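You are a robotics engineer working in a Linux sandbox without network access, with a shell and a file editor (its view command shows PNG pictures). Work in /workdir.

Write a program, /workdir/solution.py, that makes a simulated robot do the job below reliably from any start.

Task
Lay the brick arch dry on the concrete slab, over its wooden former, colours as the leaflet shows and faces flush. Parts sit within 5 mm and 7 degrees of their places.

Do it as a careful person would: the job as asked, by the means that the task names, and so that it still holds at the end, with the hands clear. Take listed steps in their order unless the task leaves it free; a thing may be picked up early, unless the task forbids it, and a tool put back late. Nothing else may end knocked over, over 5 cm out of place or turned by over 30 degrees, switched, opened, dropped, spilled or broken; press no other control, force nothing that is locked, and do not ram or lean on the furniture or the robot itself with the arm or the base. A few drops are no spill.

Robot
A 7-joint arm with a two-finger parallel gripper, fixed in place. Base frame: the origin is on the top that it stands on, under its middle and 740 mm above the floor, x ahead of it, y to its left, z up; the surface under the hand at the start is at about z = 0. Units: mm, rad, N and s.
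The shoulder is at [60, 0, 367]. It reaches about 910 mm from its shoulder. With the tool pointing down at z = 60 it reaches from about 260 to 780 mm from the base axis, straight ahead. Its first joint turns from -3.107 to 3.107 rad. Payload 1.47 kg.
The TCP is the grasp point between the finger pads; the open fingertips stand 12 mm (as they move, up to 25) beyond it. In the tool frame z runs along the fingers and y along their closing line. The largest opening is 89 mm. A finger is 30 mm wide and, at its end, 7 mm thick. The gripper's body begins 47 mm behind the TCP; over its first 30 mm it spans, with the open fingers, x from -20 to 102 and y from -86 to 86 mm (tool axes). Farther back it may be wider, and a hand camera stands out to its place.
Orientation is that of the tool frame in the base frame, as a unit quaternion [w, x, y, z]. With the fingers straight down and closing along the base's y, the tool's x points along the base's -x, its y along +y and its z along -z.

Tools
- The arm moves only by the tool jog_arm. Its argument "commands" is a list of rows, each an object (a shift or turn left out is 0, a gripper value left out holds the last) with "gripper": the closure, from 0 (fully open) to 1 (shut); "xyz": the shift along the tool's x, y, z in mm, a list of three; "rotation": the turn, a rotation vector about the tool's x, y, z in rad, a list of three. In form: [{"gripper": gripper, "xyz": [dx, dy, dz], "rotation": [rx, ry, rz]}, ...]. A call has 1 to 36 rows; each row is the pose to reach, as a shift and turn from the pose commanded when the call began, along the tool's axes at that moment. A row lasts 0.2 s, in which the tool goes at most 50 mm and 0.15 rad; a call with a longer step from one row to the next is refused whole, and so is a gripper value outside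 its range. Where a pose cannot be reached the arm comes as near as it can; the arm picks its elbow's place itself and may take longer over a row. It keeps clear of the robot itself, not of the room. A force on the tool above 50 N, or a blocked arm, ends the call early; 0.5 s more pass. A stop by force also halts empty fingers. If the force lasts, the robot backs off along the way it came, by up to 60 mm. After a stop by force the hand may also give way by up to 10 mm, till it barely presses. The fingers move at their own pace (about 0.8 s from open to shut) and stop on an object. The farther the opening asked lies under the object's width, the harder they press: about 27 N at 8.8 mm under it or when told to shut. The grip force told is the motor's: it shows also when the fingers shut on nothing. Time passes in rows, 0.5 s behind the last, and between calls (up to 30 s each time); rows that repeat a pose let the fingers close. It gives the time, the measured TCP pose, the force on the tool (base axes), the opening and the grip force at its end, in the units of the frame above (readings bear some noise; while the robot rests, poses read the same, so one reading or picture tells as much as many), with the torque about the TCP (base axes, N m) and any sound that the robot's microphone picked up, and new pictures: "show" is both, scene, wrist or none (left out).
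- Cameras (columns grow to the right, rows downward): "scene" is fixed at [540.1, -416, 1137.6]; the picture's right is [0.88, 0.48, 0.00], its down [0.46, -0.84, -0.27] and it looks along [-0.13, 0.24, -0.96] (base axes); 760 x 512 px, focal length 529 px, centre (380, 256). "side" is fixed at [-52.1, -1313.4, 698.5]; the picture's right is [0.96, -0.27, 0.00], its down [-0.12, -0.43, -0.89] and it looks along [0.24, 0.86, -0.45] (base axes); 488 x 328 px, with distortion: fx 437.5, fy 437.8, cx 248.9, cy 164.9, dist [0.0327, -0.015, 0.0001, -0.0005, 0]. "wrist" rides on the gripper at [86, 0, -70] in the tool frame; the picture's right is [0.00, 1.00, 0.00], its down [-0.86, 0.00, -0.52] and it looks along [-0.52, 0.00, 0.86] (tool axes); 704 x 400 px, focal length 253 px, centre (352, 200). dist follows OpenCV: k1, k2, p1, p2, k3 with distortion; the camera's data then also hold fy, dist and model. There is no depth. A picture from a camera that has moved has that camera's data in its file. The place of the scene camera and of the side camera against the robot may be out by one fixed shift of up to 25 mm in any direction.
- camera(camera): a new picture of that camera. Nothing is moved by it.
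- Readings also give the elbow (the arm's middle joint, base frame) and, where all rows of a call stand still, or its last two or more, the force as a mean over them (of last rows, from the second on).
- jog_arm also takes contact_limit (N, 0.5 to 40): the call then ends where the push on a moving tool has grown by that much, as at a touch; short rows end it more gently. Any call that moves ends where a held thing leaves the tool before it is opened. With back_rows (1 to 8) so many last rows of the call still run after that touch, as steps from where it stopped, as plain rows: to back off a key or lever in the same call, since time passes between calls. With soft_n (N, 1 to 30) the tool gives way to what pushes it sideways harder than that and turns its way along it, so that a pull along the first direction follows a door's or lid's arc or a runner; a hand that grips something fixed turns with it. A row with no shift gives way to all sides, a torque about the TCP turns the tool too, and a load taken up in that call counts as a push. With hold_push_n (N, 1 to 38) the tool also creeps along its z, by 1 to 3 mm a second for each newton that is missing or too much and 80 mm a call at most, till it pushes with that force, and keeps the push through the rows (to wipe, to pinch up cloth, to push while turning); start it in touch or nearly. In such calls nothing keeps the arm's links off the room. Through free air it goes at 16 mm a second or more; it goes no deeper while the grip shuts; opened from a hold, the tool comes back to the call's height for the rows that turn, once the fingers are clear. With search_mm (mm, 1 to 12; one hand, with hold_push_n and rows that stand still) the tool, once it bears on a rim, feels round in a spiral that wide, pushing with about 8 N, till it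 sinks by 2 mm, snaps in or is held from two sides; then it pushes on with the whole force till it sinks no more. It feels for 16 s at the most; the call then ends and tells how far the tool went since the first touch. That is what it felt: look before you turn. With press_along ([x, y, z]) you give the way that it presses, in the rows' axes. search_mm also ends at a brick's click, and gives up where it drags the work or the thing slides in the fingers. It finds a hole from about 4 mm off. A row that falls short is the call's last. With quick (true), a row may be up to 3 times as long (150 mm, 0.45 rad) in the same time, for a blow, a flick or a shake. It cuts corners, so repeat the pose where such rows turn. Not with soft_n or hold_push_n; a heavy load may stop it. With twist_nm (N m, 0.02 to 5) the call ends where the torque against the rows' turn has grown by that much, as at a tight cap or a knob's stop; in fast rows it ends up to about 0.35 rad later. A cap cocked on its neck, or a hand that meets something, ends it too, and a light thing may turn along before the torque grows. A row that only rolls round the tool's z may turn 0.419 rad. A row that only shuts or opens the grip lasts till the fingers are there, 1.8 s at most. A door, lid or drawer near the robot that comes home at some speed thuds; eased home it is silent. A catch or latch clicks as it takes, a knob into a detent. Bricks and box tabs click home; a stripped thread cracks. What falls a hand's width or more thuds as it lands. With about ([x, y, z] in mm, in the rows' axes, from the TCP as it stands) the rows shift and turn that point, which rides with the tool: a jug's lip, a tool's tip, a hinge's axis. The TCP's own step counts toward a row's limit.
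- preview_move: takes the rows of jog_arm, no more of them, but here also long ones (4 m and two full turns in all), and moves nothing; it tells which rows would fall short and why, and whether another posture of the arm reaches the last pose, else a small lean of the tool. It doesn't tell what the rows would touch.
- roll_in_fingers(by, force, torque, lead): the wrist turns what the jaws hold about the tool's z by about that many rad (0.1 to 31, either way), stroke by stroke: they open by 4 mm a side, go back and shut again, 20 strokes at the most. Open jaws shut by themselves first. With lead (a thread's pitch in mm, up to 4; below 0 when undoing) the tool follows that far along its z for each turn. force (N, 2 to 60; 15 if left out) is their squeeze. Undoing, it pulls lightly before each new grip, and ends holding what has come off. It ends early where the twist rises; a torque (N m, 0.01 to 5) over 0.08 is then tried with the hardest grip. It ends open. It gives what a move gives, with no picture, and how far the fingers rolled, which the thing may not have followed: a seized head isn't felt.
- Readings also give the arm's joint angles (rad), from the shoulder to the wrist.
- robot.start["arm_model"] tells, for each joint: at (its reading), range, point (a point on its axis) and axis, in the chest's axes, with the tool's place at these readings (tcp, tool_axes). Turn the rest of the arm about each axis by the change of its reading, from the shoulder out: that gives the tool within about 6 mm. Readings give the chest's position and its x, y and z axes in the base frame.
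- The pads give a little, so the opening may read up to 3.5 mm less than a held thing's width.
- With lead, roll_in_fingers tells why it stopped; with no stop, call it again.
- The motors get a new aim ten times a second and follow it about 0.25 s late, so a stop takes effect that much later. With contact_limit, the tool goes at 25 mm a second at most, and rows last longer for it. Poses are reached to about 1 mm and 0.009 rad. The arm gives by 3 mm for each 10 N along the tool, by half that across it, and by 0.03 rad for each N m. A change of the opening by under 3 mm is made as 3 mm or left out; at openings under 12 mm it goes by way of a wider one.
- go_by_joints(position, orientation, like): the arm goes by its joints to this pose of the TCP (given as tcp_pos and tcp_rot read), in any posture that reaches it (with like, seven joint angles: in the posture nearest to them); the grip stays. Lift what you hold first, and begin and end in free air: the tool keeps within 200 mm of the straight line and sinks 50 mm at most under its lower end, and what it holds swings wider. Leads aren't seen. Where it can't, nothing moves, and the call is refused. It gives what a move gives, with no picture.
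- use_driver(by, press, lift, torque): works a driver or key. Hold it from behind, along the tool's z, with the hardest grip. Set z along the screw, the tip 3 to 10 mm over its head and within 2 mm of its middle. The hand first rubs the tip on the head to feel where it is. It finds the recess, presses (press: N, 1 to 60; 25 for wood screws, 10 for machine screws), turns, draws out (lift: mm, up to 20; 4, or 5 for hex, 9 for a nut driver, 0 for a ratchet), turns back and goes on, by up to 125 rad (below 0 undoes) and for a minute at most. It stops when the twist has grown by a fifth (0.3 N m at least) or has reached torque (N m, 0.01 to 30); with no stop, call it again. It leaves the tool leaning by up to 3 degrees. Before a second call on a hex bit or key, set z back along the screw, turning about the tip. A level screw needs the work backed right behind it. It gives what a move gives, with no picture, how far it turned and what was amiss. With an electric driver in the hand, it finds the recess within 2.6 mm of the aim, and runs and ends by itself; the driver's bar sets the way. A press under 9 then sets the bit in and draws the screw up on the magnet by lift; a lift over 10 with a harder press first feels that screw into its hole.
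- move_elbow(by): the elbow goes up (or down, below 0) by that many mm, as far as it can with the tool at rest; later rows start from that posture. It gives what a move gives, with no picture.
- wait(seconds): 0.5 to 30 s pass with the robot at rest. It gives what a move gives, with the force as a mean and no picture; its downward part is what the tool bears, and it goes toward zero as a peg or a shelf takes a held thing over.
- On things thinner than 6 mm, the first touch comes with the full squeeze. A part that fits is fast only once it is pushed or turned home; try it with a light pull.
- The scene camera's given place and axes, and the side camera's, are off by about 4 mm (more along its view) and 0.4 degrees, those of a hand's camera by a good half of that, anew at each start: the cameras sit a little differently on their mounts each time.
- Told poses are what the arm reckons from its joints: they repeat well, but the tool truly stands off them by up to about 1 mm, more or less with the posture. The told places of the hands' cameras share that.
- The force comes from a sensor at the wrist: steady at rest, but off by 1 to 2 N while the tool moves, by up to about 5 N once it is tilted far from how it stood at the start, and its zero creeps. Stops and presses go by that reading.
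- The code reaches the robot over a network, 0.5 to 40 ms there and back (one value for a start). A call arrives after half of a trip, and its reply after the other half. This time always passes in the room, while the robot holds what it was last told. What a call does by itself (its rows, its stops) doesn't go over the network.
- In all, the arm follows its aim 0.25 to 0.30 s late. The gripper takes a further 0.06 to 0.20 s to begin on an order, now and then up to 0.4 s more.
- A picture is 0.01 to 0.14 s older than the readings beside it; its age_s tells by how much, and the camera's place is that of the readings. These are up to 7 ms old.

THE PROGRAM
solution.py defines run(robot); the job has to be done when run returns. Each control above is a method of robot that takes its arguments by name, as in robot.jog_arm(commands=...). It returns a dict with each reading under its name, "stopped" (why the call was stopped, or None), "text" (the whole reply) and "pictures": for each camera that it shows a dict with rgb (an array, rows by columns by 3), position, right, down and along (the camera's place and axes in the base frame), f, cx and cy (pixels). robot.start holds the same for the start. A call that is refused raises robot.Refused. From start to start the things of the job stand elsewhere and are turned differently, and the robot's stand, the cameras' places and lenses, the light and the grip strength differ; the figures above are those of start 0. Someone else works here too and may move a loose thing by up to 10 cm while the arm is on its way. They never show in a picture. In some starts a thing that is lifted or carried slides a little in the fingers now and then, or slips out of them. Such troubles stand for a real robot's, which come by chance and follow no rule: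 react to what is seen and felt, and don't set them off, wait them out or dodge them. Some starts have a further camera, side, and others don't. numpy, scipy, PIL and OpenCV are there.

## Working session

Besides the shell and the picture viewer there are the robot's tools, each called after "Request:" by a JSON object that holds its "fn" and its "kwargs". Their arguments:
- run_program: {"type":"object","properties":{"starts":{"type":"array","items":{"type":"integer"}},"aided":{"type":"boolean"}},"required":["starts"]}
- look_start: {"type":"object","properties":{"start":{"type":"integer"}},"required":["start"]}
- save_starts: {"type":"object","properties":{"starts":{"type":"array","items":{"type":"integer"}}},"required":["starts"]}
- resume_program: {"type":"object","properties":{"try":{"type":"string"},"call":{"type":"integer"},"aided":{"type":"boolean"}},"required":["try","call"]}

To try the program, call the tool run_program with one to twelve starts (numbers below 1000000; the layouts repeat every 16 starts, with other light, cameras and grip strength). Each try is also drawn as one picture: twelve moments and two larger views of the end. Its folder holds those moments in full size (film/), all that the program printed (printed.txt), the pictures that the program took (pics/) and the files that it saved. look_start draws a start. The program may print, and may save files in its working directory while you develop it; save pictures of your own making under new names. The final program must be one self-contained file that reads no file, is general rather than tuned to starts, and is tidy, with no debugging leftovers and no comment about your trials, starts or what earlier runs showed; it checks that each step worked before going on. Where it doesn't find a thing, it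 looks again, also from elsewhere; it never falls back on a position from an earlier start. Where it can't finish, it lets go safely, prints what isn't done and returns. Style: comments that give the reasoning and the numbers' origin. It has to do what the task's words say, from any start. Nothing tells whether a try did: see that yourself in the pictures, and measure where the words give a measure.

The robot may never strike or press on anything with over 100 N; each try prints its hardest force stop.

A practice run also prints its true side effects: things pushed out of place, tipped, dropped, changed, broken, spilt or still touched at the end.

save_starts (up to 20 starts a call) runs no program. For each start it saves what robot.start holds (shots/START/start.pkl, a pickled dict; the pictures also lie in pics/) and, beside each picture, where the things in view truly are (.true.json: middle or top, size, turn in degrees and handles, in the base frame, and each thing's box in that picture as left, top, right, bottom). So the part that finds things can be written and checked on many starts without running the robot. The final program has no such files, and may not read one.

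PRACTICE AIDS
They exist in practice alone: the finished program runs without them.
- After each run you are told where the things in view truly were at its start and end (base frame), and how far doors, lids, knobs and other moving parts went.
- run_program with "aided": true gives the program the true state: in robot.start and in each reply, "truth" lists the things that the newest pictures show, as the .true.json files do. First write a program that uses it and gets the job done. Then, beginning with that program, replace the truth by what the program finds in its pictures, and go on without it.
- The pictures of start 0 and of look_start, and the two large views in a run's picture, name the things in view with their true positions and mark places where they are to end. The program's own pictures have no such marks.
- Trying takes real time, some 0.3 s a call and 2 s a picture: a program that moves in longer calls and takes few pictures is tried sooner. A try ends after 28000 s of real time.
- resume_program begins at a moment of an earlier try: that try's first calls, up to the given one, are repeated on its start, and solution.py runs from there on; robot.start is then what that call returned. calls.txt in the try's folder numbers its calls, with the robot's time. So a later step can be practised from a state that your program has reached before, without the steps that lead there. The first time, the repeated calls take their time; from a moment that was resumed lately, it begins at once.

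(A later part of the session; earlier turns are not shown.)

```bash
cd /workdir; cat src/p0_head* src/p1_arm* src/p2_parts*
```

```text
"""Lay a dry brick arch on the slab, over its wooden former.

Units are mm, rad and N. A pose is a 4 x 4 matrix, in the base frame unless said otherwise.
"""
import contextlib
import copy
import functools
import itertools

import cv2
import numpy as np
from scipy.spatial import ConvexHull
from scipy.spatial.transform import Rotation

DEG = np.pi / 180
X, Y, Z = np.eye(3)


# ---------------------------------------------------------------------------------------------
# Poses and solids
# ---------------------------------------------------------------------------------------------

def pose(position=(0, 0, 0), turn=(0, 0, 0)):
    """The pose with this origin and this rotation vector."""
    T = np.eye(4)
    T[:3, :3] = cv2.Rodrigues(np.array(turn, float))[0]
    T[:3, 3] = position
    return T


def frame(origin, x, y, z):
    """The pose with these axes, which rounding may have left a little out of square."""
    left, _, right = np.linalg.svd(np.column_stack([x, y, z]))
    T = np.eye(4)
    T[:3, :3], T[:3, 3] = left @ right, origin
    return T


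def inverse(T):
    back = np.eye(4)
    back[:3, :3], back[:3, 3] = T[:3, :3].T, -T[:3, 3] @ T[:3, :3]
    return back


def place(T, points):
    return np.asarray(points, float) @ T[:3, :3].T + T[:3, 3]


def shifted(T, shift):
    """T moved along the base's axes."""
    return pose(shift) @ T


def turn_of(T):
    return Rotation.from_matrix(T[:3, :3]).as_rotvec()


def apart(A, B):
    """Distance and angle between two poses."""
    cosine = (np.sum(A[:3, :3] * B[:3, :3]) - 1) / 2
    return np.linalg.norm(A[:3, 3] - B[:3, 3]), np.arccos(np.clip(cosine, -1, 1))


def unit(v):
    return v / (np.linalg.norm(v, axis=-1, keepdims=True) + 1e-12)


class Prism:
    """A convex outline in x and z, drawn out along y from y0 to y1."""

    def __init__(self, outline, y0, y1):
        outline = np.array(outline, float)
        self.outline = outline = outline[ConvexHull(outline).vertices]
        n = len(outline)
        self.corners = np.array([(x, y, z) for y in (y0, y1) for x, z in outline])
        step = unit(np.roll(outline, -1, 0) - outline)
        self.normals = np.vstack([np.c_[step[:, 1], np.zeros(n), -step[:, 0]], -Y, Y])
        self.offsets = (self.corners @ self.normals.T).max(0)
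        # Each edge: its two corners, then its two faces.
        self.edges = np.array([edge for i in range(n) for edge in (
            (i, (i + 1) % n, i, n), (n + (i + 1) % n, n + i, i, n + 1),
            (n + i, i, i, (i - 1) % n))])
        self.middle = self.corners.mean(0)
        self.radius = np.linalg.norm(self.corners - self.middle, axis=1).max()

    def distance(self, points):
        """Distance from the nearest face's plane: below 0 inside, never above the true one."""
        return (points @ self.normals.T - self.offsets).max(-1)

    def hides(self, eye, points, grow):
        """Which points lie behind this solid, grown by so many mm, as seen from the eye."""
        room = self.offsets + grow - self.normals @ eye
        rate = (points - eye) @ self.normals.T
        at = room / np.where(abs(rate) < 1e-9, 1e-9, rate)
        enter = np.where(rate < -1e-9, at, 0).max(1)
        leave = np.where(rate >= -1e-9, at, 1).min(1)
        return np.maximum(enter, 0) < np.minimum(leave, 1)

    def skin(self, spacing):
        """Points on all faces, edges and corners."""
        def line(a, b):
            return np.linspace(a, b, int(np.ceil(np.linalg.norm(b - a) / spacing)) + 1)
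        y0, y1 = self.corners[[0, -1], 1]
        rim = np.vstack([line(a, b)[:-1]
                         for a, b in zip(self.outline, np.roll(self.outline, -1, 0))])
        grid = np.array(list(itertools.product(*map(line, rim.min(0), rim.max(0)))))
        grid = grid[(grid @ self.normals[:-2, ::2].T - self.offsets[:-2]).max(1) < -1]
        return np.array([(x, y, z) for y in line(y0, y1) for x, z in rim]
                        + [(x, y, z) for y in (y0, y1) for x, z in grid])


def box(x0, x1, y0, y1, z0, z1):
    return Prism([(x0, z0), (x1, z0), (x1, z1), (x0, z1)], y0, y1)


# ---------------------------------------------------------------------------------------------
# The arm and the hand
# ---------------------------------------------------------------------------------------------

# The links follow from robot.start["arm_model"] with all joints turned back to zero.
SHOULDER = np.array([60.0, 0.0, 367.0])
UPPER_ARM = np.array([52.5, 0.0, 293.0])
FOREARM = np.array([-77.5, 0.0, 342.5])
WRIST_OFFSET, WRIST_TO_TCP = 76.0, 246.8
# Well inside the told ranges; joint 4 also keeps the arm from being quite stretched.
JOINT_LOW = np.array([-2.9, -1.9, -2.9, 0.7, -1.8, -1.5, -2.95])
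JOINT_HIGH = np.array([2.9, 1.9, 2.9, 3.08, 1.8, 2.9, 2.95])
# The wrist camera's told place and axes in the tool frame.
MOUNT = frame([85.7, 0.0, -70.4], Y, [-0.8558, 0, -0.5173], [-0.5173, 0, 0.8558])
FULL_OPENING = 88.9


def links(q):
    """The tool's pose, and the places of the elbow and the wrist, at these joint angles."""
    T = pose(SHOULDER, Z * q[0]) @ pose(turn=Y * q[1]) @ pose(turn=Z * q[2])
    elbow = T @ pose(UPPER_ARM, Y * q[3])
    wrist = elbow @ pose(FOREARM, Z * q[4]) @ pose(turn=Y * q[5])
    tool = wrist @ pose([-WRIST_OFFSET, 0, WRIST_TO_TCP], Z * (q[6] + np.pi))
    return tool, elbow[:3, 3], wrist[:3, 3]


def joints_for(tool):
    """The joint angles for a tool pose with the elbow upright (joint 3 at 0); None if none fit.

    Each angle of joint 7 fixes the wrist's place, and with it the whole arm. The right angle is
    the one at which joint 6's axis stands square to the forearm.
    """
    x, y, z = tool[:3, :3].T
    upper, fore = np.linalg.norm(UPPER_ARM), np.linalg.norm(FOREARM)
    upper_lean, fore_lean = (np.arctan2(v[0], v[2]) for v in (UPPER_ARM, FOREARM))
    q7 = np.linspace(JOINT_LOW[6], JOINT_HIGH[6], 90)
    c, s = np.cos(q7)[:, None], np.sin(q7)[:, None]
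    back, axis6 = s * y - c * x, -s * x - c * y
    wrist = tool[:3, 3] - WRIST_TO_TCP * z + WRIST_OFFSET * back - SHOULDER
    q1, out = np.arctan2(wrist[:, 1], wrist[:, 0]), np.hypot(wrist[:, 0], wrist[:, 1])
    bend = np.arccos(np.clip(((wrist ** 2).sum(1) - upper ** 2 - fore ** 2) / (2 * upper * fore),
                             -1, 1))
    q2 = (np.arctan2(out, wrist[:, 2]) - upper_lean
          - np.arctan2(fore * np.sin(bend), upper + fore * np.cos(bend)))
    q4 = bend + upper_lean - fore_lean
    axis4 = np.c_[-np.sin(q1), np.cos(q1), 0 * q1]
    axis5 = np.sin(q2 + q4)[:, None] * np.cross(axis4, Z) + np.cos(q2 + q4)[:, None] * Z
    q5 = np.arctan2((np.cross(axis4, axis6) * axis5).sum(1), (axis4 * axis6).sum(1))
    q6 = np.arctan2(-(axis5 * back).sum(1), axis5 @ z)
    q, skew = np.c_[q1, q2, 0 * q1, q4, q5, q6, q7], (axis5 * axis6).sum(1)
    fits = ((q >= JOINT_LOW) & (q <= JOINT_HIGH)).all(1)
    k = np.flatnonzero(fits[:-1] & fits[1:] & (skew[:-1] * skew[1:] <= 0))
    found = q[k] + (q[k + 1] - q[k]) * (skew[k] / (skew[k] - skew[k + 1] + 1e-12))[:, None]
    return min(found, key=lambda joints: abs(joints[4]), default=None)


def hand_down(position, heading, lean=0.0):
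    """Fingers down, the camera's side toward heading, the tips swung that way by lean."""
    return pose(position, Z * heading) @ pose(turn=X * np.pi) @ pose(turn=Y * lean)


def aimed_at(point, distance, heading, lean):
    """The tool pose from which the wrist camera looks at the point."""
    tool = hand_down([0, 0, 0], heading, lean)
    return shifted(tool, point - place(tool @ MOUNT, Z * distance))


# ---------------------------------------------------------------------------------------------
# The parts and the arch
# ---------------------------------------------------------------------------------------------

TABLE, GREY, BEIGE, RED, UNSEEN = range(5)
COLOUR_NAMES = {GREY: "grey", BEIGE: "beige", RED: "red"}


class Kind:
    """A shape, with the ways it may rest and the half turns that leave it the same.

    The solids are what pictures are matched with; bulk only hides things and is in the way.
    Leanings are ways to rest on something else. Each hold is a solid, a point in it and the axis along which the fingers may close there.
    """

    def __init__(self, name, solids, downs=(), half_turns=(Z,), bulk=(), lines=(), centre=None,
                 holds=None, leanings=()):
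        self.name, self.solids, self.lines = name, solids, lines
        self.holds = holds or [(solids[0], solids[0].middle, axis) for axis in (X, Y, Z)]
        self.body = [*solids, *bulk]
        self.corners = np.vstack([s.corners for s in solids])
        self.centre = solids[0].middle if centre is None else np.array(centre, float)
        self.radius = np.linalg.norm(self.corners - self.centre, axis=1).max()
        self.extent = max(np.linalg.norm(s.corners - self.centre, axis=1).max() for s in self.body)
        self.symmetries = [np.eye(4)] + [pose(turn=axis * np.pi) for axis in half_turns]
        self.stances = [self.resting_on(unit(np.array(down, float))) for down in downs]
        self.leanings = [self.resting_on(unit(np.array(down, float))) for down in leanings]

    def skin(self):
        return np.vstack([solid.skin(10) for solid in self.solids])

    def resting_on(self, down):
        """The pose with that direction downward, on z = 0, with the centre over the origin."""
        axis = np.cross(down, -Z)
        T = pose(turn=(unit(axis) if axis.any() else Y) * np.arccos(-down[2]))
        return shifted(T, -np.r_[place(T, self.centre)[:2], place(T, self.corners)[:, 2].min()])


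class Thing:
    def __init__(self, kind, colour, T):
        self.kind, self.colour, self.T = kind, colour, T

    def __str__(self):
        return self.kind.name if self.kind is FORMER else (
            f"{COLOUR_NAMES[self.colour]} {self.kind.name}")

    @property
    def centre(self):
        return place(self.T, self.kind.centre)

    def at(self, T):
        return Thing(self.kind, self.colour, T)

    def distance(self, points):
        local = place(inverse(self.T), points)
        return np.min([s.distance(local) for s in self.kind.body], 0)

    def hides(self, eye, points, grow):
        back = inverse(self.T)
        eye, points = place(back, eye), place(back, points)
        return np.any([s.hides(eye, points, grow) for s in self.kind.body], 0)

    def settled(self, floor=0.0):
        """The thing in the nearest of its stances, on a floor of that height."""
        stance = max((stance @ S for S in self.kind.symmetries for stance in self.kind.stances),
                     key=lambda stance: stance[2, :3] @ self.T[2, :3])
        yaw = (self.T[:3, :3] @ stance[:3, :3].T)[:2, :2]
        heading = np.arctan2(yaw[1, 0] - yaw[0, 1], np.trace(yaw))
        return self.at(pose([*self.centre[:2], floor], Z * heading) @ stance)

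    def error_to(self, goal):
        """How far it is off the goal, in mm and rad, whichever way round it lies."""
        turn = min(apart(self.T @ S, goal)[1] for S in self.kind.symmetries)
        return np.array([np.linalg.norm(self.centre - place(goal, self.kind.centre)), turn])


# Sizes of the kit, measured in pictures. Nine wedges of 20 degrees make a half ring, 85 mm in
# radius to their inner faces, on two piers of three straight bricks.
HALF_WEDGE = 10 * DEG
INNER_RADIUS, WEDGE_LENGTH, KEY_LENGTH, COURSE, DEPTH = 85.0, 66.0, 84.0, 30.0, 50.0
SPRINGING = 3 * COURSE
PIER_MIDDLE = 120.3
SLAB_THICKNESS = 20.0


def wedge_kind(name, length):
    """A wedge: z runs from its narrow end to its wide one, y through the arch."""
    narrow, wide = np.tan(HALF_WEDGE) * (INNER_RADIUS + np.array([0, length])) - 0.1
    outline = [(side * x, z * length / 2) for side in (1, -1) for x, z in ((narrow, -1), (wide, 1))]
    flank = (np.cos(HALF_WEDGE), 0, -np.sin(HALF_WEDGE))
    return Kind(name, [Prism(outline, -DEPTH / 2, DEPTH / 2)], downs=[-Z, flank, Z, Y],
                centre=(0, 0, length / 6 * (wide - narrow) / (wide + narrow)))


def former_kind():
    """A half disc of nine facets on two legs; the origin is between the feet."""
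    angles = 2 * HALF_WEDGE * np.arange(10)
    disc = Prism(np.c_[86.0 * np.cos(angles), SPRINGING + 86.0 * np.sin(angles)], -22, 22)
    legs = [box(x - 15, x + 15, -22, 22, 0, SPRINGING) for x in (-54, 54)]
    # Standing; on a face; on a flank; fallen on something, with its crown or its feet raised.
    fallen = [(0, np.sin(a * DEG), -np.cos(a * DEG)) for a in (58, 73, 106)]
    holds = [(disc, (58 * np.cos(a), 0, SPRINGING + 58 * np.sin(a)), Y) for a in angles[1:] - 10 * DEG]
    holds += [(leg, (leg.middle[0], 0, z), X) for leg in legs for z in (45, 60)]
    return Kind("wooden former", [disc, *legs], downs=[-Z, Y, (1, 0, -0.1)], leanings=fallen,
                centre=(0, 0, 103), holds=holds)


def slab_kind():
    """The origin is the middle of the top, on which a line is drawn round each pier's place."""
    lines = []
    for side in (1, -1):
        c = [(side * (PIER_MIDDLE + x), y, 0) for x, y in
             ((-34.6, -25.5), (34.6, -25.5), (34.6, 25.5), (-34.6, 25.5))]
        lines += zip(c, c[1:] + c[:1])
    sockets = [box(x - 20, x + 20, -27, 27, 0, 17) for x in (-54, 54)]
    lugs = box(-204, 204, -13, 13, -SLAB_THICKNESS, -11)
    return Kind("slab", [box(-180, 180, -60, 60, -SLAB_THICKNESS, 0)], downs=[-Z],
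                bulk=[*sockets, lugs], lines=np.array(lines))


def leaflet_kind():
    """A board of 420 by 300 mm that leans back by 30 degrees, toward +x, on a ribbed foot."""
    board = Prism([(0, 5.6), (152.7, 263.8), (155.3, 262.3), (2.6, 4.1)], -210, 210)
    foot = Prism([(0, 0), (150, 255), (195, 0)], -210, 210)
    kind = Kind("leaflet", [board], half_turns=(), bulk=[foot], centre=(30, 0, 50))
    kind.stances = [pose([-30, 0, 0])]
    return kind


STRAIGHT = Kind("straight brick", [box(-34, 34, -DEPTH / 2, DEPTH / 2, -COURSE / 2, COURSE / 2)],
                downs=[-Z, Y, X], half_turns=(X, Y, Z))
WEDGE = wedge_kind("wedge brick", WEDGE_LENGTH)
KEYSTONE = wedge_kind("keystone", KEY_LENGTH)
FORMER, SLAB, LEAFLET = former_kind(), slab_kind(), leaflet_kind()
SLAB_WITH_FORMER = Kind("slab", SLAB.solids + FORMER.solids, bulk=SLAB.body[1:], lines=SLAB.lines)
PART_KINDS = [STRAIGHT, WEDGE, KEYSTONE, FORMER]
SORTS = [(BEIGE, [FORMER]), (RED, [STRAIGHT, WEDGE]), (BEIGE, [STRAIGHT, WEDGE]), (GREY, [KEYSTONE])]

# The robot's own plate with its turntable, the flange and its plugs; its column and its mast.
STAND = Thing(Kind("stand", [box(-138, 138, -131, 216, 66, 101)], bulk=[
    box(-125, 125, -52, 52, 0, 66), box(-52, 52, -125, 125, 0, 66), box(-90, 90, -90, 90, 0, 66),
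    box(-5, 125, -65, 65, 101, 112), box(-40, 10, -30, 30, 101, 150)]), GREY, np.eye(4))
COLUMN = Thing(Kind("column", [box(8, 112, -52, 52, 112, 430), box(-130, -66, 128, 192, 101, 1200)]),
               GREY, np.eye(4))

# The leaflet's steps 3 to 9, two bricks each, from the slab upward.
COURSE_COLOURS = [RED, BEIGE, RED, BEIGE, RED, BEIGE, RED]


# The task allows 5 mm and 7 degrees; the rest is left for the camera's error.
GOOD_FIT = np.array([3.8, 5.5 * DEG])


class Seat(Thing):
    """Where a part is to end, and the way by which it leaves there without rubbing."""

    def __init__(self, kind, colour, T, way_out):
        super().__init__(kind, colour, T)
        self.way_out = unit(np.array(way_out, float))

    def suits(self, part):
        return part.kind is self.kind and part.colour == self.colour


def arch_seats(slab):
    """The seats in the leaflet's order: the former, both sides course by course, the keystone."""
    def ring(angle, length):
        return pose(Z * SPRINGING, Y * (np.pi / 2 - angle)) @ pose(Z * (INNER_RADIUS + length / 2))

    seats = [Seat(FORMER, BEIGE, slab, Z)]
    for course, colour in enumerate(COURSE_COLOURS):
        for half in (slab, slab @ pose(turn=Z * np.pi)):
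            if course < 3:      # slightly from outside, past the former's widest point
                T = half @ pose([PIER_MIDDLE, 0, COURSE * (course + 0.5)])
                seats.append(Seat(STRAIGHT, colour, T, T[:3, :3] @ (0.3, 0, 1)))
            else:               # between the former and the brick below
                T = half @ ring((2 * course - 5) * HALF_WEDGE, WEDGE_LENGTH)
                seats.append(Seat(WEDGE, colour, T, T[:3, :3] @ (-1, 0, 0.8)))
    return seats + [Seat(KEYSTONE, GREY, slab @ ring(np.pi / 2, KEY_LENGTH), Z)]


def hand_at(tool, opening):
    """The gripper as a thing, from the told measures and from pictures of it.

    First come the two fingers and their links, which are 55 mm long, so that the tips advance as
    they close; then the body, the camera on its bracket, and the block across from the camera.
    """
    half, tip = opening / 2, fingertip(opening)
    blade = np.array([(0, 0), (7, 0), (15, -10), (16, -50), (0, -50)]) + (half, tip)
    link = [*np.array([(2, -41), (15, -41)]) + (half, tip), (54 + 0.72 * half, -44),
            (54 + 0.72 * half, -62), (52, -90), (14, -90), (14, -74)]
    solids = [Prism(np.array(outline) * [side, 1], -width, width)
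              for outline, width in ((blade, 15), (link, 19)) for side in (1, -1)]
    solids += [box(-53, 53, -23, 23, -80, -45), box(-53, 53, -36, 36, -150, -80),
               box(-15, 15, -108, -72, -100, -58), box(-8, 8, -90, -36, -126, -88),
               box(-15, 15, 36, 57, -118, -81)]
    # Prisms are drawn out along y, so this frame's x is the closing line.
    return Thing(Kind("hand", solids), GREY, tool @ pose(turn=Z * np.pi / 2))


def fingertip(opening):
    """How far the fingertips stand beyond the TCP: 12 mm when open, 25 mm at most."""
    return np.sqrt(55.0 ** 2 - (35.5 - (FULL_OPENING - opening) / 2) ** 2) - 30.0
```

```bash
cd /workdir; cat src/p4_motion.py src/p5_plan.py
```

```text
# ---------------------------------------------------------------------------------------------
# Moving
# ---------------------------------------------------------------------------------------------

def straight(A, B, step=30.0):
    """Rows from A to B along a straight line, starting and ending slowly.

    A cosine's fastest part is pi / 2 times its mean. It stays below step mm and 0.135 rad a row,
    inside the 50 mm and 0.15 rad that jog_arm allows.
    """
    distance, angle = apart(A, B)
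    rows = int(np.ceil(np.pi / 2 * max(distance / step, angle / 0.135, 0.5)))
    turn, shift = turn_of(inverse(A) @ B), B[:3, 3] - A[:3, 3]
    return [shifted(A @ pose(turn=turn * share), shift * share)
            for share in (1 - np.cos(np.pi * np.arange(1, rows + 1) / rows)) / 2]


def joint_steps(first, last):
    """Even steps between two postures; the weights keep each under 40 mm and 0.125 rad."""
    return np.linspace(first, last, int(abs(last - first) @ [25, 25, 25, 20, 9, 10, 8]) + 2)


def thinned(items, count):
    """At most that many of the items, evenly picked, the first and the last among them."""
    return [items[k] for k in np.linspace(0, len(items) - 1, min(len(items), count)).round().astype(int)]


class Arm:
    """The robot's controls, in poses of the base frame."""

    def __init__(self, robot):
        self.robot = robot
        self.set_opening(FULL_OPENING)
        self.read(robot.start)
        self.aim = self.tool

    def read(self, reply):
        w, x, y, z = reply["tcp_rot"]
        self.tool = pose(reply["tcp_pos"], Rotation.from_quat([x, y, z, w]).as_rotvec())
        self.force = np.array(reply["force"], float)
        self.opening = reply["grip_width"]
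        self.joints = np.array(reply["joint angles"], float)
        self.stopped = reply["stopped"]
        self.elbow = np.array(reply["elbow"], float)  #DEV
        self.time = reply["t"]  #DEV

    def rows(self, poses):
        steps = [inverse(self.aim) @ T for T in poses]
        return [{"gripper": self.closure, "xyz": T[:3, 3].tolist(), "rotation": turn_of(T).tolist()}
                for T in steps]

    def follow(self, poses, **options):
        """Run through the poses; False if the arm was stopped or fell short."""
        for first in range(0, len(poses), 36):
            batch = poses[first:first + 36]
            self.read(self.robot.jog_arm(commands=self.rows(batch), **options))
            log('    jog', self.time, len(batch), self.tool[:3, 3], 'err', self.tool[:3, 3] - batch[-1][:3, 3], apart(self.tool, batch[-1])[1] * 1000, 'F', self.force, 'w', self.opening, 'elb', None if joints_for(self.tool) is None else round(np.linalg.norm(links(joints_for(self.tool))[1] - self.elbow)), self.stopped or '')  #DEV
            if not self.arrived(batch[-1]):
                return False
        return True

    def arrived(self, goal):
        """Whether a move ended at its goal; also notes the pose that the next one starts from.

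        That pose is not told and shifts at each stop, so half of what the arm ends off its goal
        is put down to that.
        """
        distance, angle = apart(self.tool, goal)
        there = not self.stopped and distance < 8 and angle < 0.06
        off = inverse(goal) @ self.tool
        self.aim = goal @ pose(off[:3, 3] / 2, turn_of(off) / 2) if there else self.tool
        return there

    def swing(self, joints):
        """Turn the joints evenly to these angles; False if the arm did not get there.

        Long jogs would let the elbow wander. Hops of 0.9 rad at most keep the hand well within
        the 200 mm round the straight line that go_by_joints allows, so it needs no detour.
        """
        hops = int(abs(joints - self.joints)[:6].max() / 0.9) + 1
        for hop in np.linspace(self.joints, joints, hops + 1)[1:]:
            goal = links(hop)[0]
            x, y, z, w = Rotation.from_matrix(goal[:3, :3]).as_quat()
            try:
                self.read(self.robot.go_by_joints(position=goal[:3, 3].tolist(),
                                                  orientation=[w, x, y, z], like=hop.tolist()))
            except self.robot.Refused:
                log('  REFUSED', self.joints, hop)  #DEV
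                # The same way for the hand, with the posture left to the arm.
                return self.follow([links(q)[0] for q in joint_steps(self.joints, joints)])
            log('    jog swing', self.time, self.tool[:3, 3], 'err', self.tool[:3, 3] - goal[:3, 3], apart(self.tool, goal)[1] * 1000, 'jerr', abs(self.joints - hop).max(), 'w', self.opening, self.stopped or '')  #DEV
            if not self.arrived(goal):
                return False
        return True

    def can_follow(self, poses):
        """Whether the arm's own control finds all these poses in reach, one after the other."""
        reply = self.robot.preview_move(commands=self.rows(poses))
        if "short" in reply["text"]: log('  preview', self.joints, reply["text"][:400])  #DEV
        return "short" not in reply["text"]

    def line(self, goal, step=30.0, **options):
        distance, angle = apart(self.aim, goal)
        if distance < 0.5 and angle < 0.005:
            return True
        return self.follow([*straight(self.aim, goal, step), goal], **options)

    def set_opening(self, opening):
        """The closures were read off the gripper at a few openings."""
        self.wanted = opening
        self.closure = float(np.interp(opening, [0, 36, 52.8, 70.7, 88.8], [1, 0.6, 0.4, 0.2, 0]))

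    def grip(self, opening):
        self.set_opening(opening)
        return self.follow([self.aim])

    def picture(self):
        return dict(self.robot.camera(camera="wrist")["pictures"]["wrist"], opening=self.opening)


# ---------------------------------------------------------------------------------------------
# Planning
# ---------------------------------------------------------------------------------------------

HOVER = 80.0        # from this far back the camera sees a part whole, and all round it
OFFER = 30.0        # a part is held this far off its seat while both are measured
LIFT = 50.0
SKEWS = np.array([-24, -16, -8, 8, 16, 24]) * DEG
EASY = 2.9          # the cost up to which a move is made without looking for a better way


@functools.cache
def hand_points(opening):
    """Points all over the hand, in the tool frame, and the leeway that each one needs."""
    hand = hand_at(np.eye(4), opening)
    fingers, body = hand.kind.solids[:2], hand.kind.solids[2:]
    groups = [s.skin(6) for s in fingers] + [s.skin(15) for s in body]
    leeway = np.concatenate([np.full(len(g), 0 if k < 2 else 4) for k, g in enumerate(groups)])
    return place(hand.T, np.vstack(groups)), leeway


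class Obstacles:
    """The table's top and some things, for asking how near the robot would come to them."""

    def __init__(self, things, table=True):
        self.ground = 0 if table else -np.inf
        solids = [(thing, solid) for thing in things for solid in thing.kind.body]
        normals = [solid.normals @ thing.T[:3, :3].T for thing, solid in solids]
        self.planes = [(n, (solid.offsets + n @ thing.T[:3, 3])[:, None])
                       for n, (thing, solid) in zip(normals, solids)]
        self.middles = np.array([place(thing.T, solid.middle) for thing, solid in solids])
        self.radii = np.array([solid.radius for _, solid in solids])
        self.own = np.array([thing is COLUMN for thing, _ in solids])

    def gap(self, points, leeway=0, skip=False):
        """The least distance of the points, less their leeway; 40 mm stands for plenty."""
        middle = (points.max(0) + points.min(0)) / 2
        reach = (np.linalg.norm(points - middle, axis=1) + leeway).max()
        least = min((points[:, 2] - leeway).min() - self.ground, 40)
        apart_by = np.linalg.norm(self.middles - middle, axis=1) - self.radii - reach
        for k in np.flatnonzero((apart_by < least) > skip):
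            normals, offsets = self.planes[k]
            beyond = normals @ points.T - offsets
            distance = beyond.max(0)
            if len(normals) == 6 and distance.min() > 0:    # faces about square to each other
                distance = np.sqrt((beyond.clip(0) ** 2).sum(0))
            least = min(least, (distance - leeway).min())
        return least

    def hand_gap(self, tool, opening):
        points, leeway = hand_points(2 * round(opening / 2))
        return self.gap(place(tool, points), leeway)

    def links_gap(self, joints):
        """The same for the wrist and the forearm, as a chain of balls.

        The balls grow toward the elbow, which may wander a little. The arm keeps clear of its
        own column by itself.
        """
        tool, elbow, wrist = links(joints)
        flange, knuckle = place(tool, [-Z * 170, -Z * WRIST_TO_TCP])
        balls = np.vstack([np.linspace(flange, knuckle, 3), np.linspace(wrist, elbow, 7)[:5]])
        return self.gap(balls, np.array([44, 46, 52, 62, 66, 74, 82, 90]), self.own)

    def arm_gap(self, tool):
        """That gap for a pose of the tool; -1 if it is out of reach."""
        joints = joints_for(tool)
        return -1 if joints is None else self.links_gap(joints)


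class Grasp:
    """The tool's pose in a part's frame, the width there, and the share of the pads that bears.

    With a skew, the hand comes turned by that angle about the vertical, and the closing jaws
    turn the part on the table till it lies square to them.
    """

    def __init__(self, T, width, bearing, middle, skew=0.0):
        self.T, self.width, self.bearing, self.middle, self.skew = T, width, bearing, middle, skew
        self.opening = min(width + 18 + 60 * abs(skew), FULL_OPENING)

    def squared(self, part):
        pivot = place(part.T, self.middle)
        return pose(pivot, Z * self.skew) @ shifted(part.T, -pivot) if self.skew else part.T

    def on(self, part):
        """The tool's pose as it grips the part."""
        return self.squared(part) @ self.T


@functools.cache
def grasps_of(kind):
    """All the ways to pinch a kind of part, every 10 degrees round each closing line."""
    pad = np.array(list(itertools.product(np.linspace(-13, 13, 5), [0], np.linspace(-35, -2, 7))))
    grasps = []
    for solid, anchor, axis in kind.holds:
        for y, angle in itertools.product((axis, -axis), np.arange(0, 360, 10) * DEG):
            z = pose(turn=axis * angle)[:3, :3] @ np.roll(axis, 1)
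            rate = solid.normals @ y
            for across, depth in itertools.product((0, -7, 7, -14, 14), (3, 7, 10.5, 15, 20)):
                tips = frame(anchor + across * np.cross(y, z) + depth * z, np.cross(y, z), y, z)
                points = place(tips, pad)
                room = solid.offsets - points @ solid.normals.T
                half = (room[:, rate > 0.5] / rate[rate > 0.5]).min(1) * (room.min(1) > 0)
                bears = half > max(half.max() - 2.5, 0)     # the pads give by about that much
                width = 2 * half.max()
                if bears.mean() > 0.3 and width < FULL_OPENING - 4:
                    grasps.append(Grasp(tips @ pose(-Z * fingertip(width)), width, bears.mean(),
                                        points[bears].mean(0)))
    return grasps


def offered(seat):
    """The pose in which a part waits before its seat."""
    return shifted(seat.T, OFFER * seat.way_out)


def way_off(part):
    """The shifts that lift a part; from under the robot's plate it is first drawn out."""
    points = place(part.T, part.kind.skin)
    for out in (distance * way for distance in range(0, 150, 10) for way in (X, Y, -Y, -X)):
        if min(STAND.distance(points + out + height * Z).min() for height in (30, 60, 90)) > 6:
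            break
    return [out + 5 * Z, out + LIFT * Z] if out.any() else [LIFT * Z]


def pick_gap(part, grasp, shifts, others, everything):
    """The least room on the way to a part, round the closing fingers and on lifting it."""
    tool = grasp.on(part)
    hover = tool @ pose(-Z * HOVER)
    yield others.hand_gap(tool, grasp.width)
    yield everything.hand_gap(tool, grasp.opening) + 3 * (grasp.opening == FULL_OPENING)
    yield from (others.arm_gap(T) for T in (tool, hover, shifted(tool, shifts[-1])))
    for share in (0.25, 0.6, 1):
        yield others.hand_gap(tool @ pose(-Z * HOVER * share), grasp.opening)
        yield others.hand_gap(shifted(hover, Z * 120 * share), grasp.opening)
        for a, b in zip([0 * Z, *shifts], shifts):
            yield others.hand_gap(shifted(tool, a + (b - a) * share), grasp.width)
    if grasp.skew:
        yield others.gap(place(shifted(grasp.squared(part), Z * 6), part.kind.skin))


def put_gap(seat, held, width, others):
    """The same for setting a part down, held in this pose of the tool frame, and leaving it."""
    tool = seat.T @ inverse(held)
    offer, hover = offered(seat) @ inverse(held), tool @ pose(-Z * HOVER)
    yield others.hand_gap(tool, width)
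    yield others.hand_gap(tool, width + 14)
    yield from (others.arm_gap(T) for T in (tool, offer, hover))
    for share in (0.25, 0.6, 1):
        yield others.hand_gap(shifted(tool, OFFER * share * seat.way_out), width)
        yield others.hand_gap(tool @ pose(-Z * HOVER * share), width + 14)
        yield others.hand_gap(shifted(offer, Z * 120 * share), width)


def least(gaps, needed=2.5):
    """The least of the gaps; gives up at the first that is too narrow."""
    result = np.inf
    for gap in gaps:
        result = min(result, gap)
        if result < needed:
            return -np.inf
    return result


def best_move(part, seats, things, barred=(), limit=np.inf, skews=(0,)):
    """The cheapest (cost, grasp, seat) that takes a part to one of the seats; None if none does.

    The cost counts against a leaning hand, little pad on the part, a long lever to its centre
    of mass, a skew, a long way and narrow gaps. barred holds tool poses that have just failed.
    """
    rest = [thing for thing in things if thing is not part]
    others, everything = Obstacles(rest), Obstacles([*rest, part])
    grasps = [Grasp(g.T, g.width, g.bearing, g.middle, skew) for g in grasps_of(part.kind)
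              for skew in skews if not skew or abs(g.T[:3, 1] @ part.T[2, :3]) < 0.05]
    if not (seats and grasps):
        return None
    fingers = np.array([grasp.T[:3, 2] for grasp in grasps])
    levers = np.array([grasp.middle for grasp in grasps]) - part.kind.centre
    weakness = np.array([1.5 * (1 - grasp.bearing) + 4 * abs(grasp.skew) for grasp in grasps])

    def strain(T):
        lean = np.arccos(np.clip(-fingers @ T[2, :3], -1, 1))
        lever = np.linalg.norm(levers @ T[:2, :3].T, axis=1) / part.kind.radius
        return np.where(lean < 76 * DEG, lean ** 2, np.inf) + 2 * lever ** 2

    ends = [Seat(seat.kind, seat.colour, seat.T @ S, seat.way_out)
            for seat in seats for S in part.kind.symmetries]
    costs = np.array([strain(end.T) + np.linalg.norm(end.centre - part.centre) / 1500
                      for end in ends]) + weakness + strain(part.T)
    shifts = way_off(part)

    @functools.cache
    def at_pick(grasp):
        if any(np.less(apart(grasp.on(part), tool), (25, 0.15)).all() for tool in barred):
            return -np.inf
        return least(pick_gap(part, grasp, shifts, others, everything))

    best = None
    for index in np.argsort(costs, axis=None):
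        end, grasp, cost = ends[index // len(grasps)], grasps[index % len(grasps)], costs.flat[index]
        if cost >= limit:
            break
        if at_pick(grasp) > 0:
            gaps = np.array([at_pick(grasp), least(put_gap(end, inverse(grasp.T), grasp.width, others))])
            cost += (0.6 * (1 - gaps.clip(-1e9, 6) / 6) ** 2 * 4).sum()
            if gaps[1] > 0 and cost < limit:
                best, limit = (cost, grasp, end), cost
    return best


def can_take(part, things):
    """Whether an easy grasp, with the hand leaning by 50 degrees at most, gets the part out."""
    others, everything, shifts = Obstacles(things), Obstacles([*things, part]), way_off(part)
    return any(least(pick_gap(part, grasp, shifts, others, everything), 5) > 0
               for grasp in sorted(grasps_of(part.kind), key=lambda grasp: -grasp.bearing)
               if (part.T @ grasp.T)[2, 2] < -np.cos(50 * DEG))


def resting_places(part, things, table, stances):
    """Seats on roomy spots of the table where the arm works at ease, at eight headings each."""
    rest = [thing for thing in things if thing is not part]
    grid = table_grid(table, 25, 75) + 25 * Z
    radius = np.linalg.norm((grid - SHOULDER)[:, :2], axis=1)
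    # The hand reaches over loose parts, but not over the fixed things.
    room = np.min([t.distance(grid) - 40 * (t.kind not in PART_KINDS) for t in rest], 0)
    worth = (np.minimum(room - part.kind.radius, 70) - 0.3 * (abs(radius - 470) - 90).clip(0)
             - 0.06 * np.linalg.norm(grid - part.centre, axis=1)
             - 0.3 * (130 - inside_table(table, grid)).clip(0))
    worth[(room < 45) | (radius < 270) | (radius > 680)] = -np.inf
    seats = []
    for _ in range(4):
        if worth.max() > -np.inf:
            spot = grid[worth.argmax()]
            worth[np.linalg.norm(grid - spot, axis=1) < 110] = -np.inf
            bearing = np.arctan2(spot[1], spot[0] - SHOULDER[0])
            turns = np.arange(0, 180 if part.kind is STRAIGHT else 360, 45) * DEG
            seats += [Seat(part.kind, part.colour, pose(spot * [1, 1, 0], Z * (bearing + a)) @ T, Z)
                      for a in turns for T in stances]
    obstacles = Obstacles(rest, table=False)
    return [seat for seat in seats if obstacles.gap(place(seat.T, seat.kind.skin)) > 12
            and inside_table(table, place(seat.T, seat.kind.corners)).min() > 20]


def any_move(part, seats, things, barred):
    return (best_move(part, seats, things, barred)
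            or best_move(part, seats, things, barred, skews=SKEWS))


def on_its_side(part):
    """Whether a brick lies on one of the faces that show in the arch, by which it is laid."""
    return part.kind is not FORMER and abs(part.T[2, 1]) > 0.5


def likeness(T, seat):
    """The cosine of the tilt that brings a part from this pose to that in its seat."""
    return max((T @ S)[2, :3] @ seat.T[2, :3] for S in seat.kind.symmetries)


def move_to_regrip(part, seat, things, table, barred):
    """A move to a spot from which the part can go on to its seat; its cost is that of both."""
    rest = [thing for thing in things if thing is not part]
    best = None
    for stance in part.kind.stances:
        if on_its_side(part.at(stance)) or likeness(stance, seat) < -0.1:
            continue
        places = resting_places(part, things, table, [stance])
        for _ in range(5):
            move = any_move(part, places, things, barred)
            if not move or best and move[0] > best[0]:
                break
            onward = best_move(part.at(move[2].T), [seat], rest, limit=EASY + 1)
            if onward and not (best and best[0] < move[0] + onward[0]):
                best = (move[0] + onward[0], *move[1:])
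            if onward and onward[0] < EASY / 2:
                break
            places = [place for place in places if place.error_to(move[2].T)[1] > 0.4]
    return best


def move_to_turn(part, seat, things, table, barred):
    """For a part that is too far round for one fresh grip: to a stance nearer to its seat's.

    A brick on its side may also be set on an edge, 25 degrees short, to tip the rest of the way.
    """
    kind = part.kind
    trials = [[T] for T in sorted(kind.stances, key=lambda T: -likeness(T, seat))
              if likeness(T, seat) > likeness(part.T, seat) + 0.1 and not on_its_side(part.at(T))]
    if on_its_side(part):
        trials.append([kind.resting_on(-(pose(turn=np.cross(T[:3, 1], Z) * tip) @ T)[2, :3])
                       for T in kind.stances[:2] if not on_its_side(part.at(T))
                       for tip in (-25 * DEG, 25 * DEG)])
    moves = (best_move(part, resting_places(part, things, table, stances), things, barred)
             for stances in trials)
    return next(filter(None, moves), None)


def raised(tool, height):
    """A pose at that height at least, drawn in or out till the arm reaches it; and its joints.

    go_by_joints takes no posture with the elbow near the mast.
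    """
    offset = (tool[:3, 3] - SHOULDER) * [1, 1, 0]
    toward_easy = unit(offset) * np.sign(450 - np.linalg.norm(offset))
    for pull in range(0, 300, 30):
        trial = shifted(tool, pull * toward_easy + max(height - tool[2, 3], 0) * Z)
        joints = joints_for(trial)
        if joints is not None and COLUMN.distance(links(joints)[1]) > 115:
            return trial, joints
    return tool, None


def over_table(tool, load, table):
    """The pose, shifted so that the load is 100 mm within the table's edges, should it fall."""
    centre = place(tool, load.centre)
    for corner, outward in zip(table, unit(table - np.roll(table, 1, 0))):
        tool = shifted(tool, -outward * max((centre - corner) @ outward + 100, 0))
    return tool


def route(start, joints, goal, opening, load, things, table):
    """A pose to rise to from the start, and postures to swing through to near the goal; or None.

    joints are the angles at the start, if they are known; they hold where no rise is needed.

    The way keeps 20 mm from all known things and passes above any brick, known or not, that rests
    on the table. Each stop on it begins at its lowest and is raised till the swings are clear.
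    """
    obstacles = Obstacles(things)
    carried = np.zeros((0, 3)) if load is None else place(load.T, load.kind.skin)
    points, leeway = hand_points(2 * round(opening / 2))
    points, leeway = np.vstack([points, carried]), np.r_[leeway, np.zeros(len(carried))]

    def is_clear(angles, slack=0):
        outline = place(links(angles)[0], points)
        return (outline[:, 2].min() > KEY_LENGTH + 10 - slack
                and obstacles.gap(outline, leeway) > 20 - slack
                and obstacles.links_gap(angles) > -2 * slack)

    def stops_above(foot, asides):
        """Ever higher clear poses, with their joints; an end must be reached in a straight line."""
        is_end = foot is start or foot is goal
        for height in np.arange(max(foot[2, 3], 100), max(foot[2, 3] + 1, 500), 25):
            for aside in asides:
                up, angles = raised(shifted(foot, aside), height)
                if foot is start and joints is not None and apart(up, start)[0] < 5:
                    if is_clear(joints, slack=5):   # the arm never stands quite as was planned
                        yield start, joints
                        break
                elif angles is not None and is_clear(angles) and (not is_end or all(
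                        obstacles.gap(place(T, points), leeway) > 1
                        for T in straight(foot, up, 20) if apart(foot, T)[0] > 15)):
                    yield up, angles
                    break

    def lowest_way(start_asides, goal_asides):
        ladders = [stops_above(start, start_asides), stops_above(goal, goal_asides)]
        stops = [next(ladder, None) for ladder in ladders]
        if load and all(stops):     # a swing of 0.7 rad bulges by 30 to 40 mm
            hops = int(abs(stops[1][1] - stops[0][1])[:6].max() / 0.7) + 1
            for angles in np.linspace(stops[0][1], stops[1][1], hops + 1)[1:-1]:
                foot = over_table(links(angles)[0], load, table)
                ladders.insert(-1, stops_above(shifted(foot, -Z * foot[2, 3]), [0 * Z]))
                stops.insert(-1, next(ladders[-2], None))
        k = 0
        while all(stops) and k < len(stops) - 1:
            slack = 5 * (stops[k][0] is start)
            if all(is_clear(angles, slack) for angles in joint_steps(stops[k][1], stops[k + 1][1])):
                k += 1
            else:
                lower = min(k, k + 1, key=lambda i: stops[i][0][2, 3])
                stops[lower], k = next(ladders[lower], None), max(lower - 1, 0)
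        return (stops[0][0], [angles for _, angles in stops[1:]]) if all(stops) else None

    # A load may end beside its goal, to keep low; else the ends slant only where they have to.
    ring = sorted((pose(turn=Z * angle)[:3, 0] for angle in np.arange(0, 360, 60) * DEG),
                  key=lambda way: way @ (goal - start)[:3, 3])
    asides = [0 * Z] + [far * way for far in (50, 110) for way in ring]
    return lowest_way(asides[:1], asides[:7 if load else 1]) or lowest_way(asides, asides)
```

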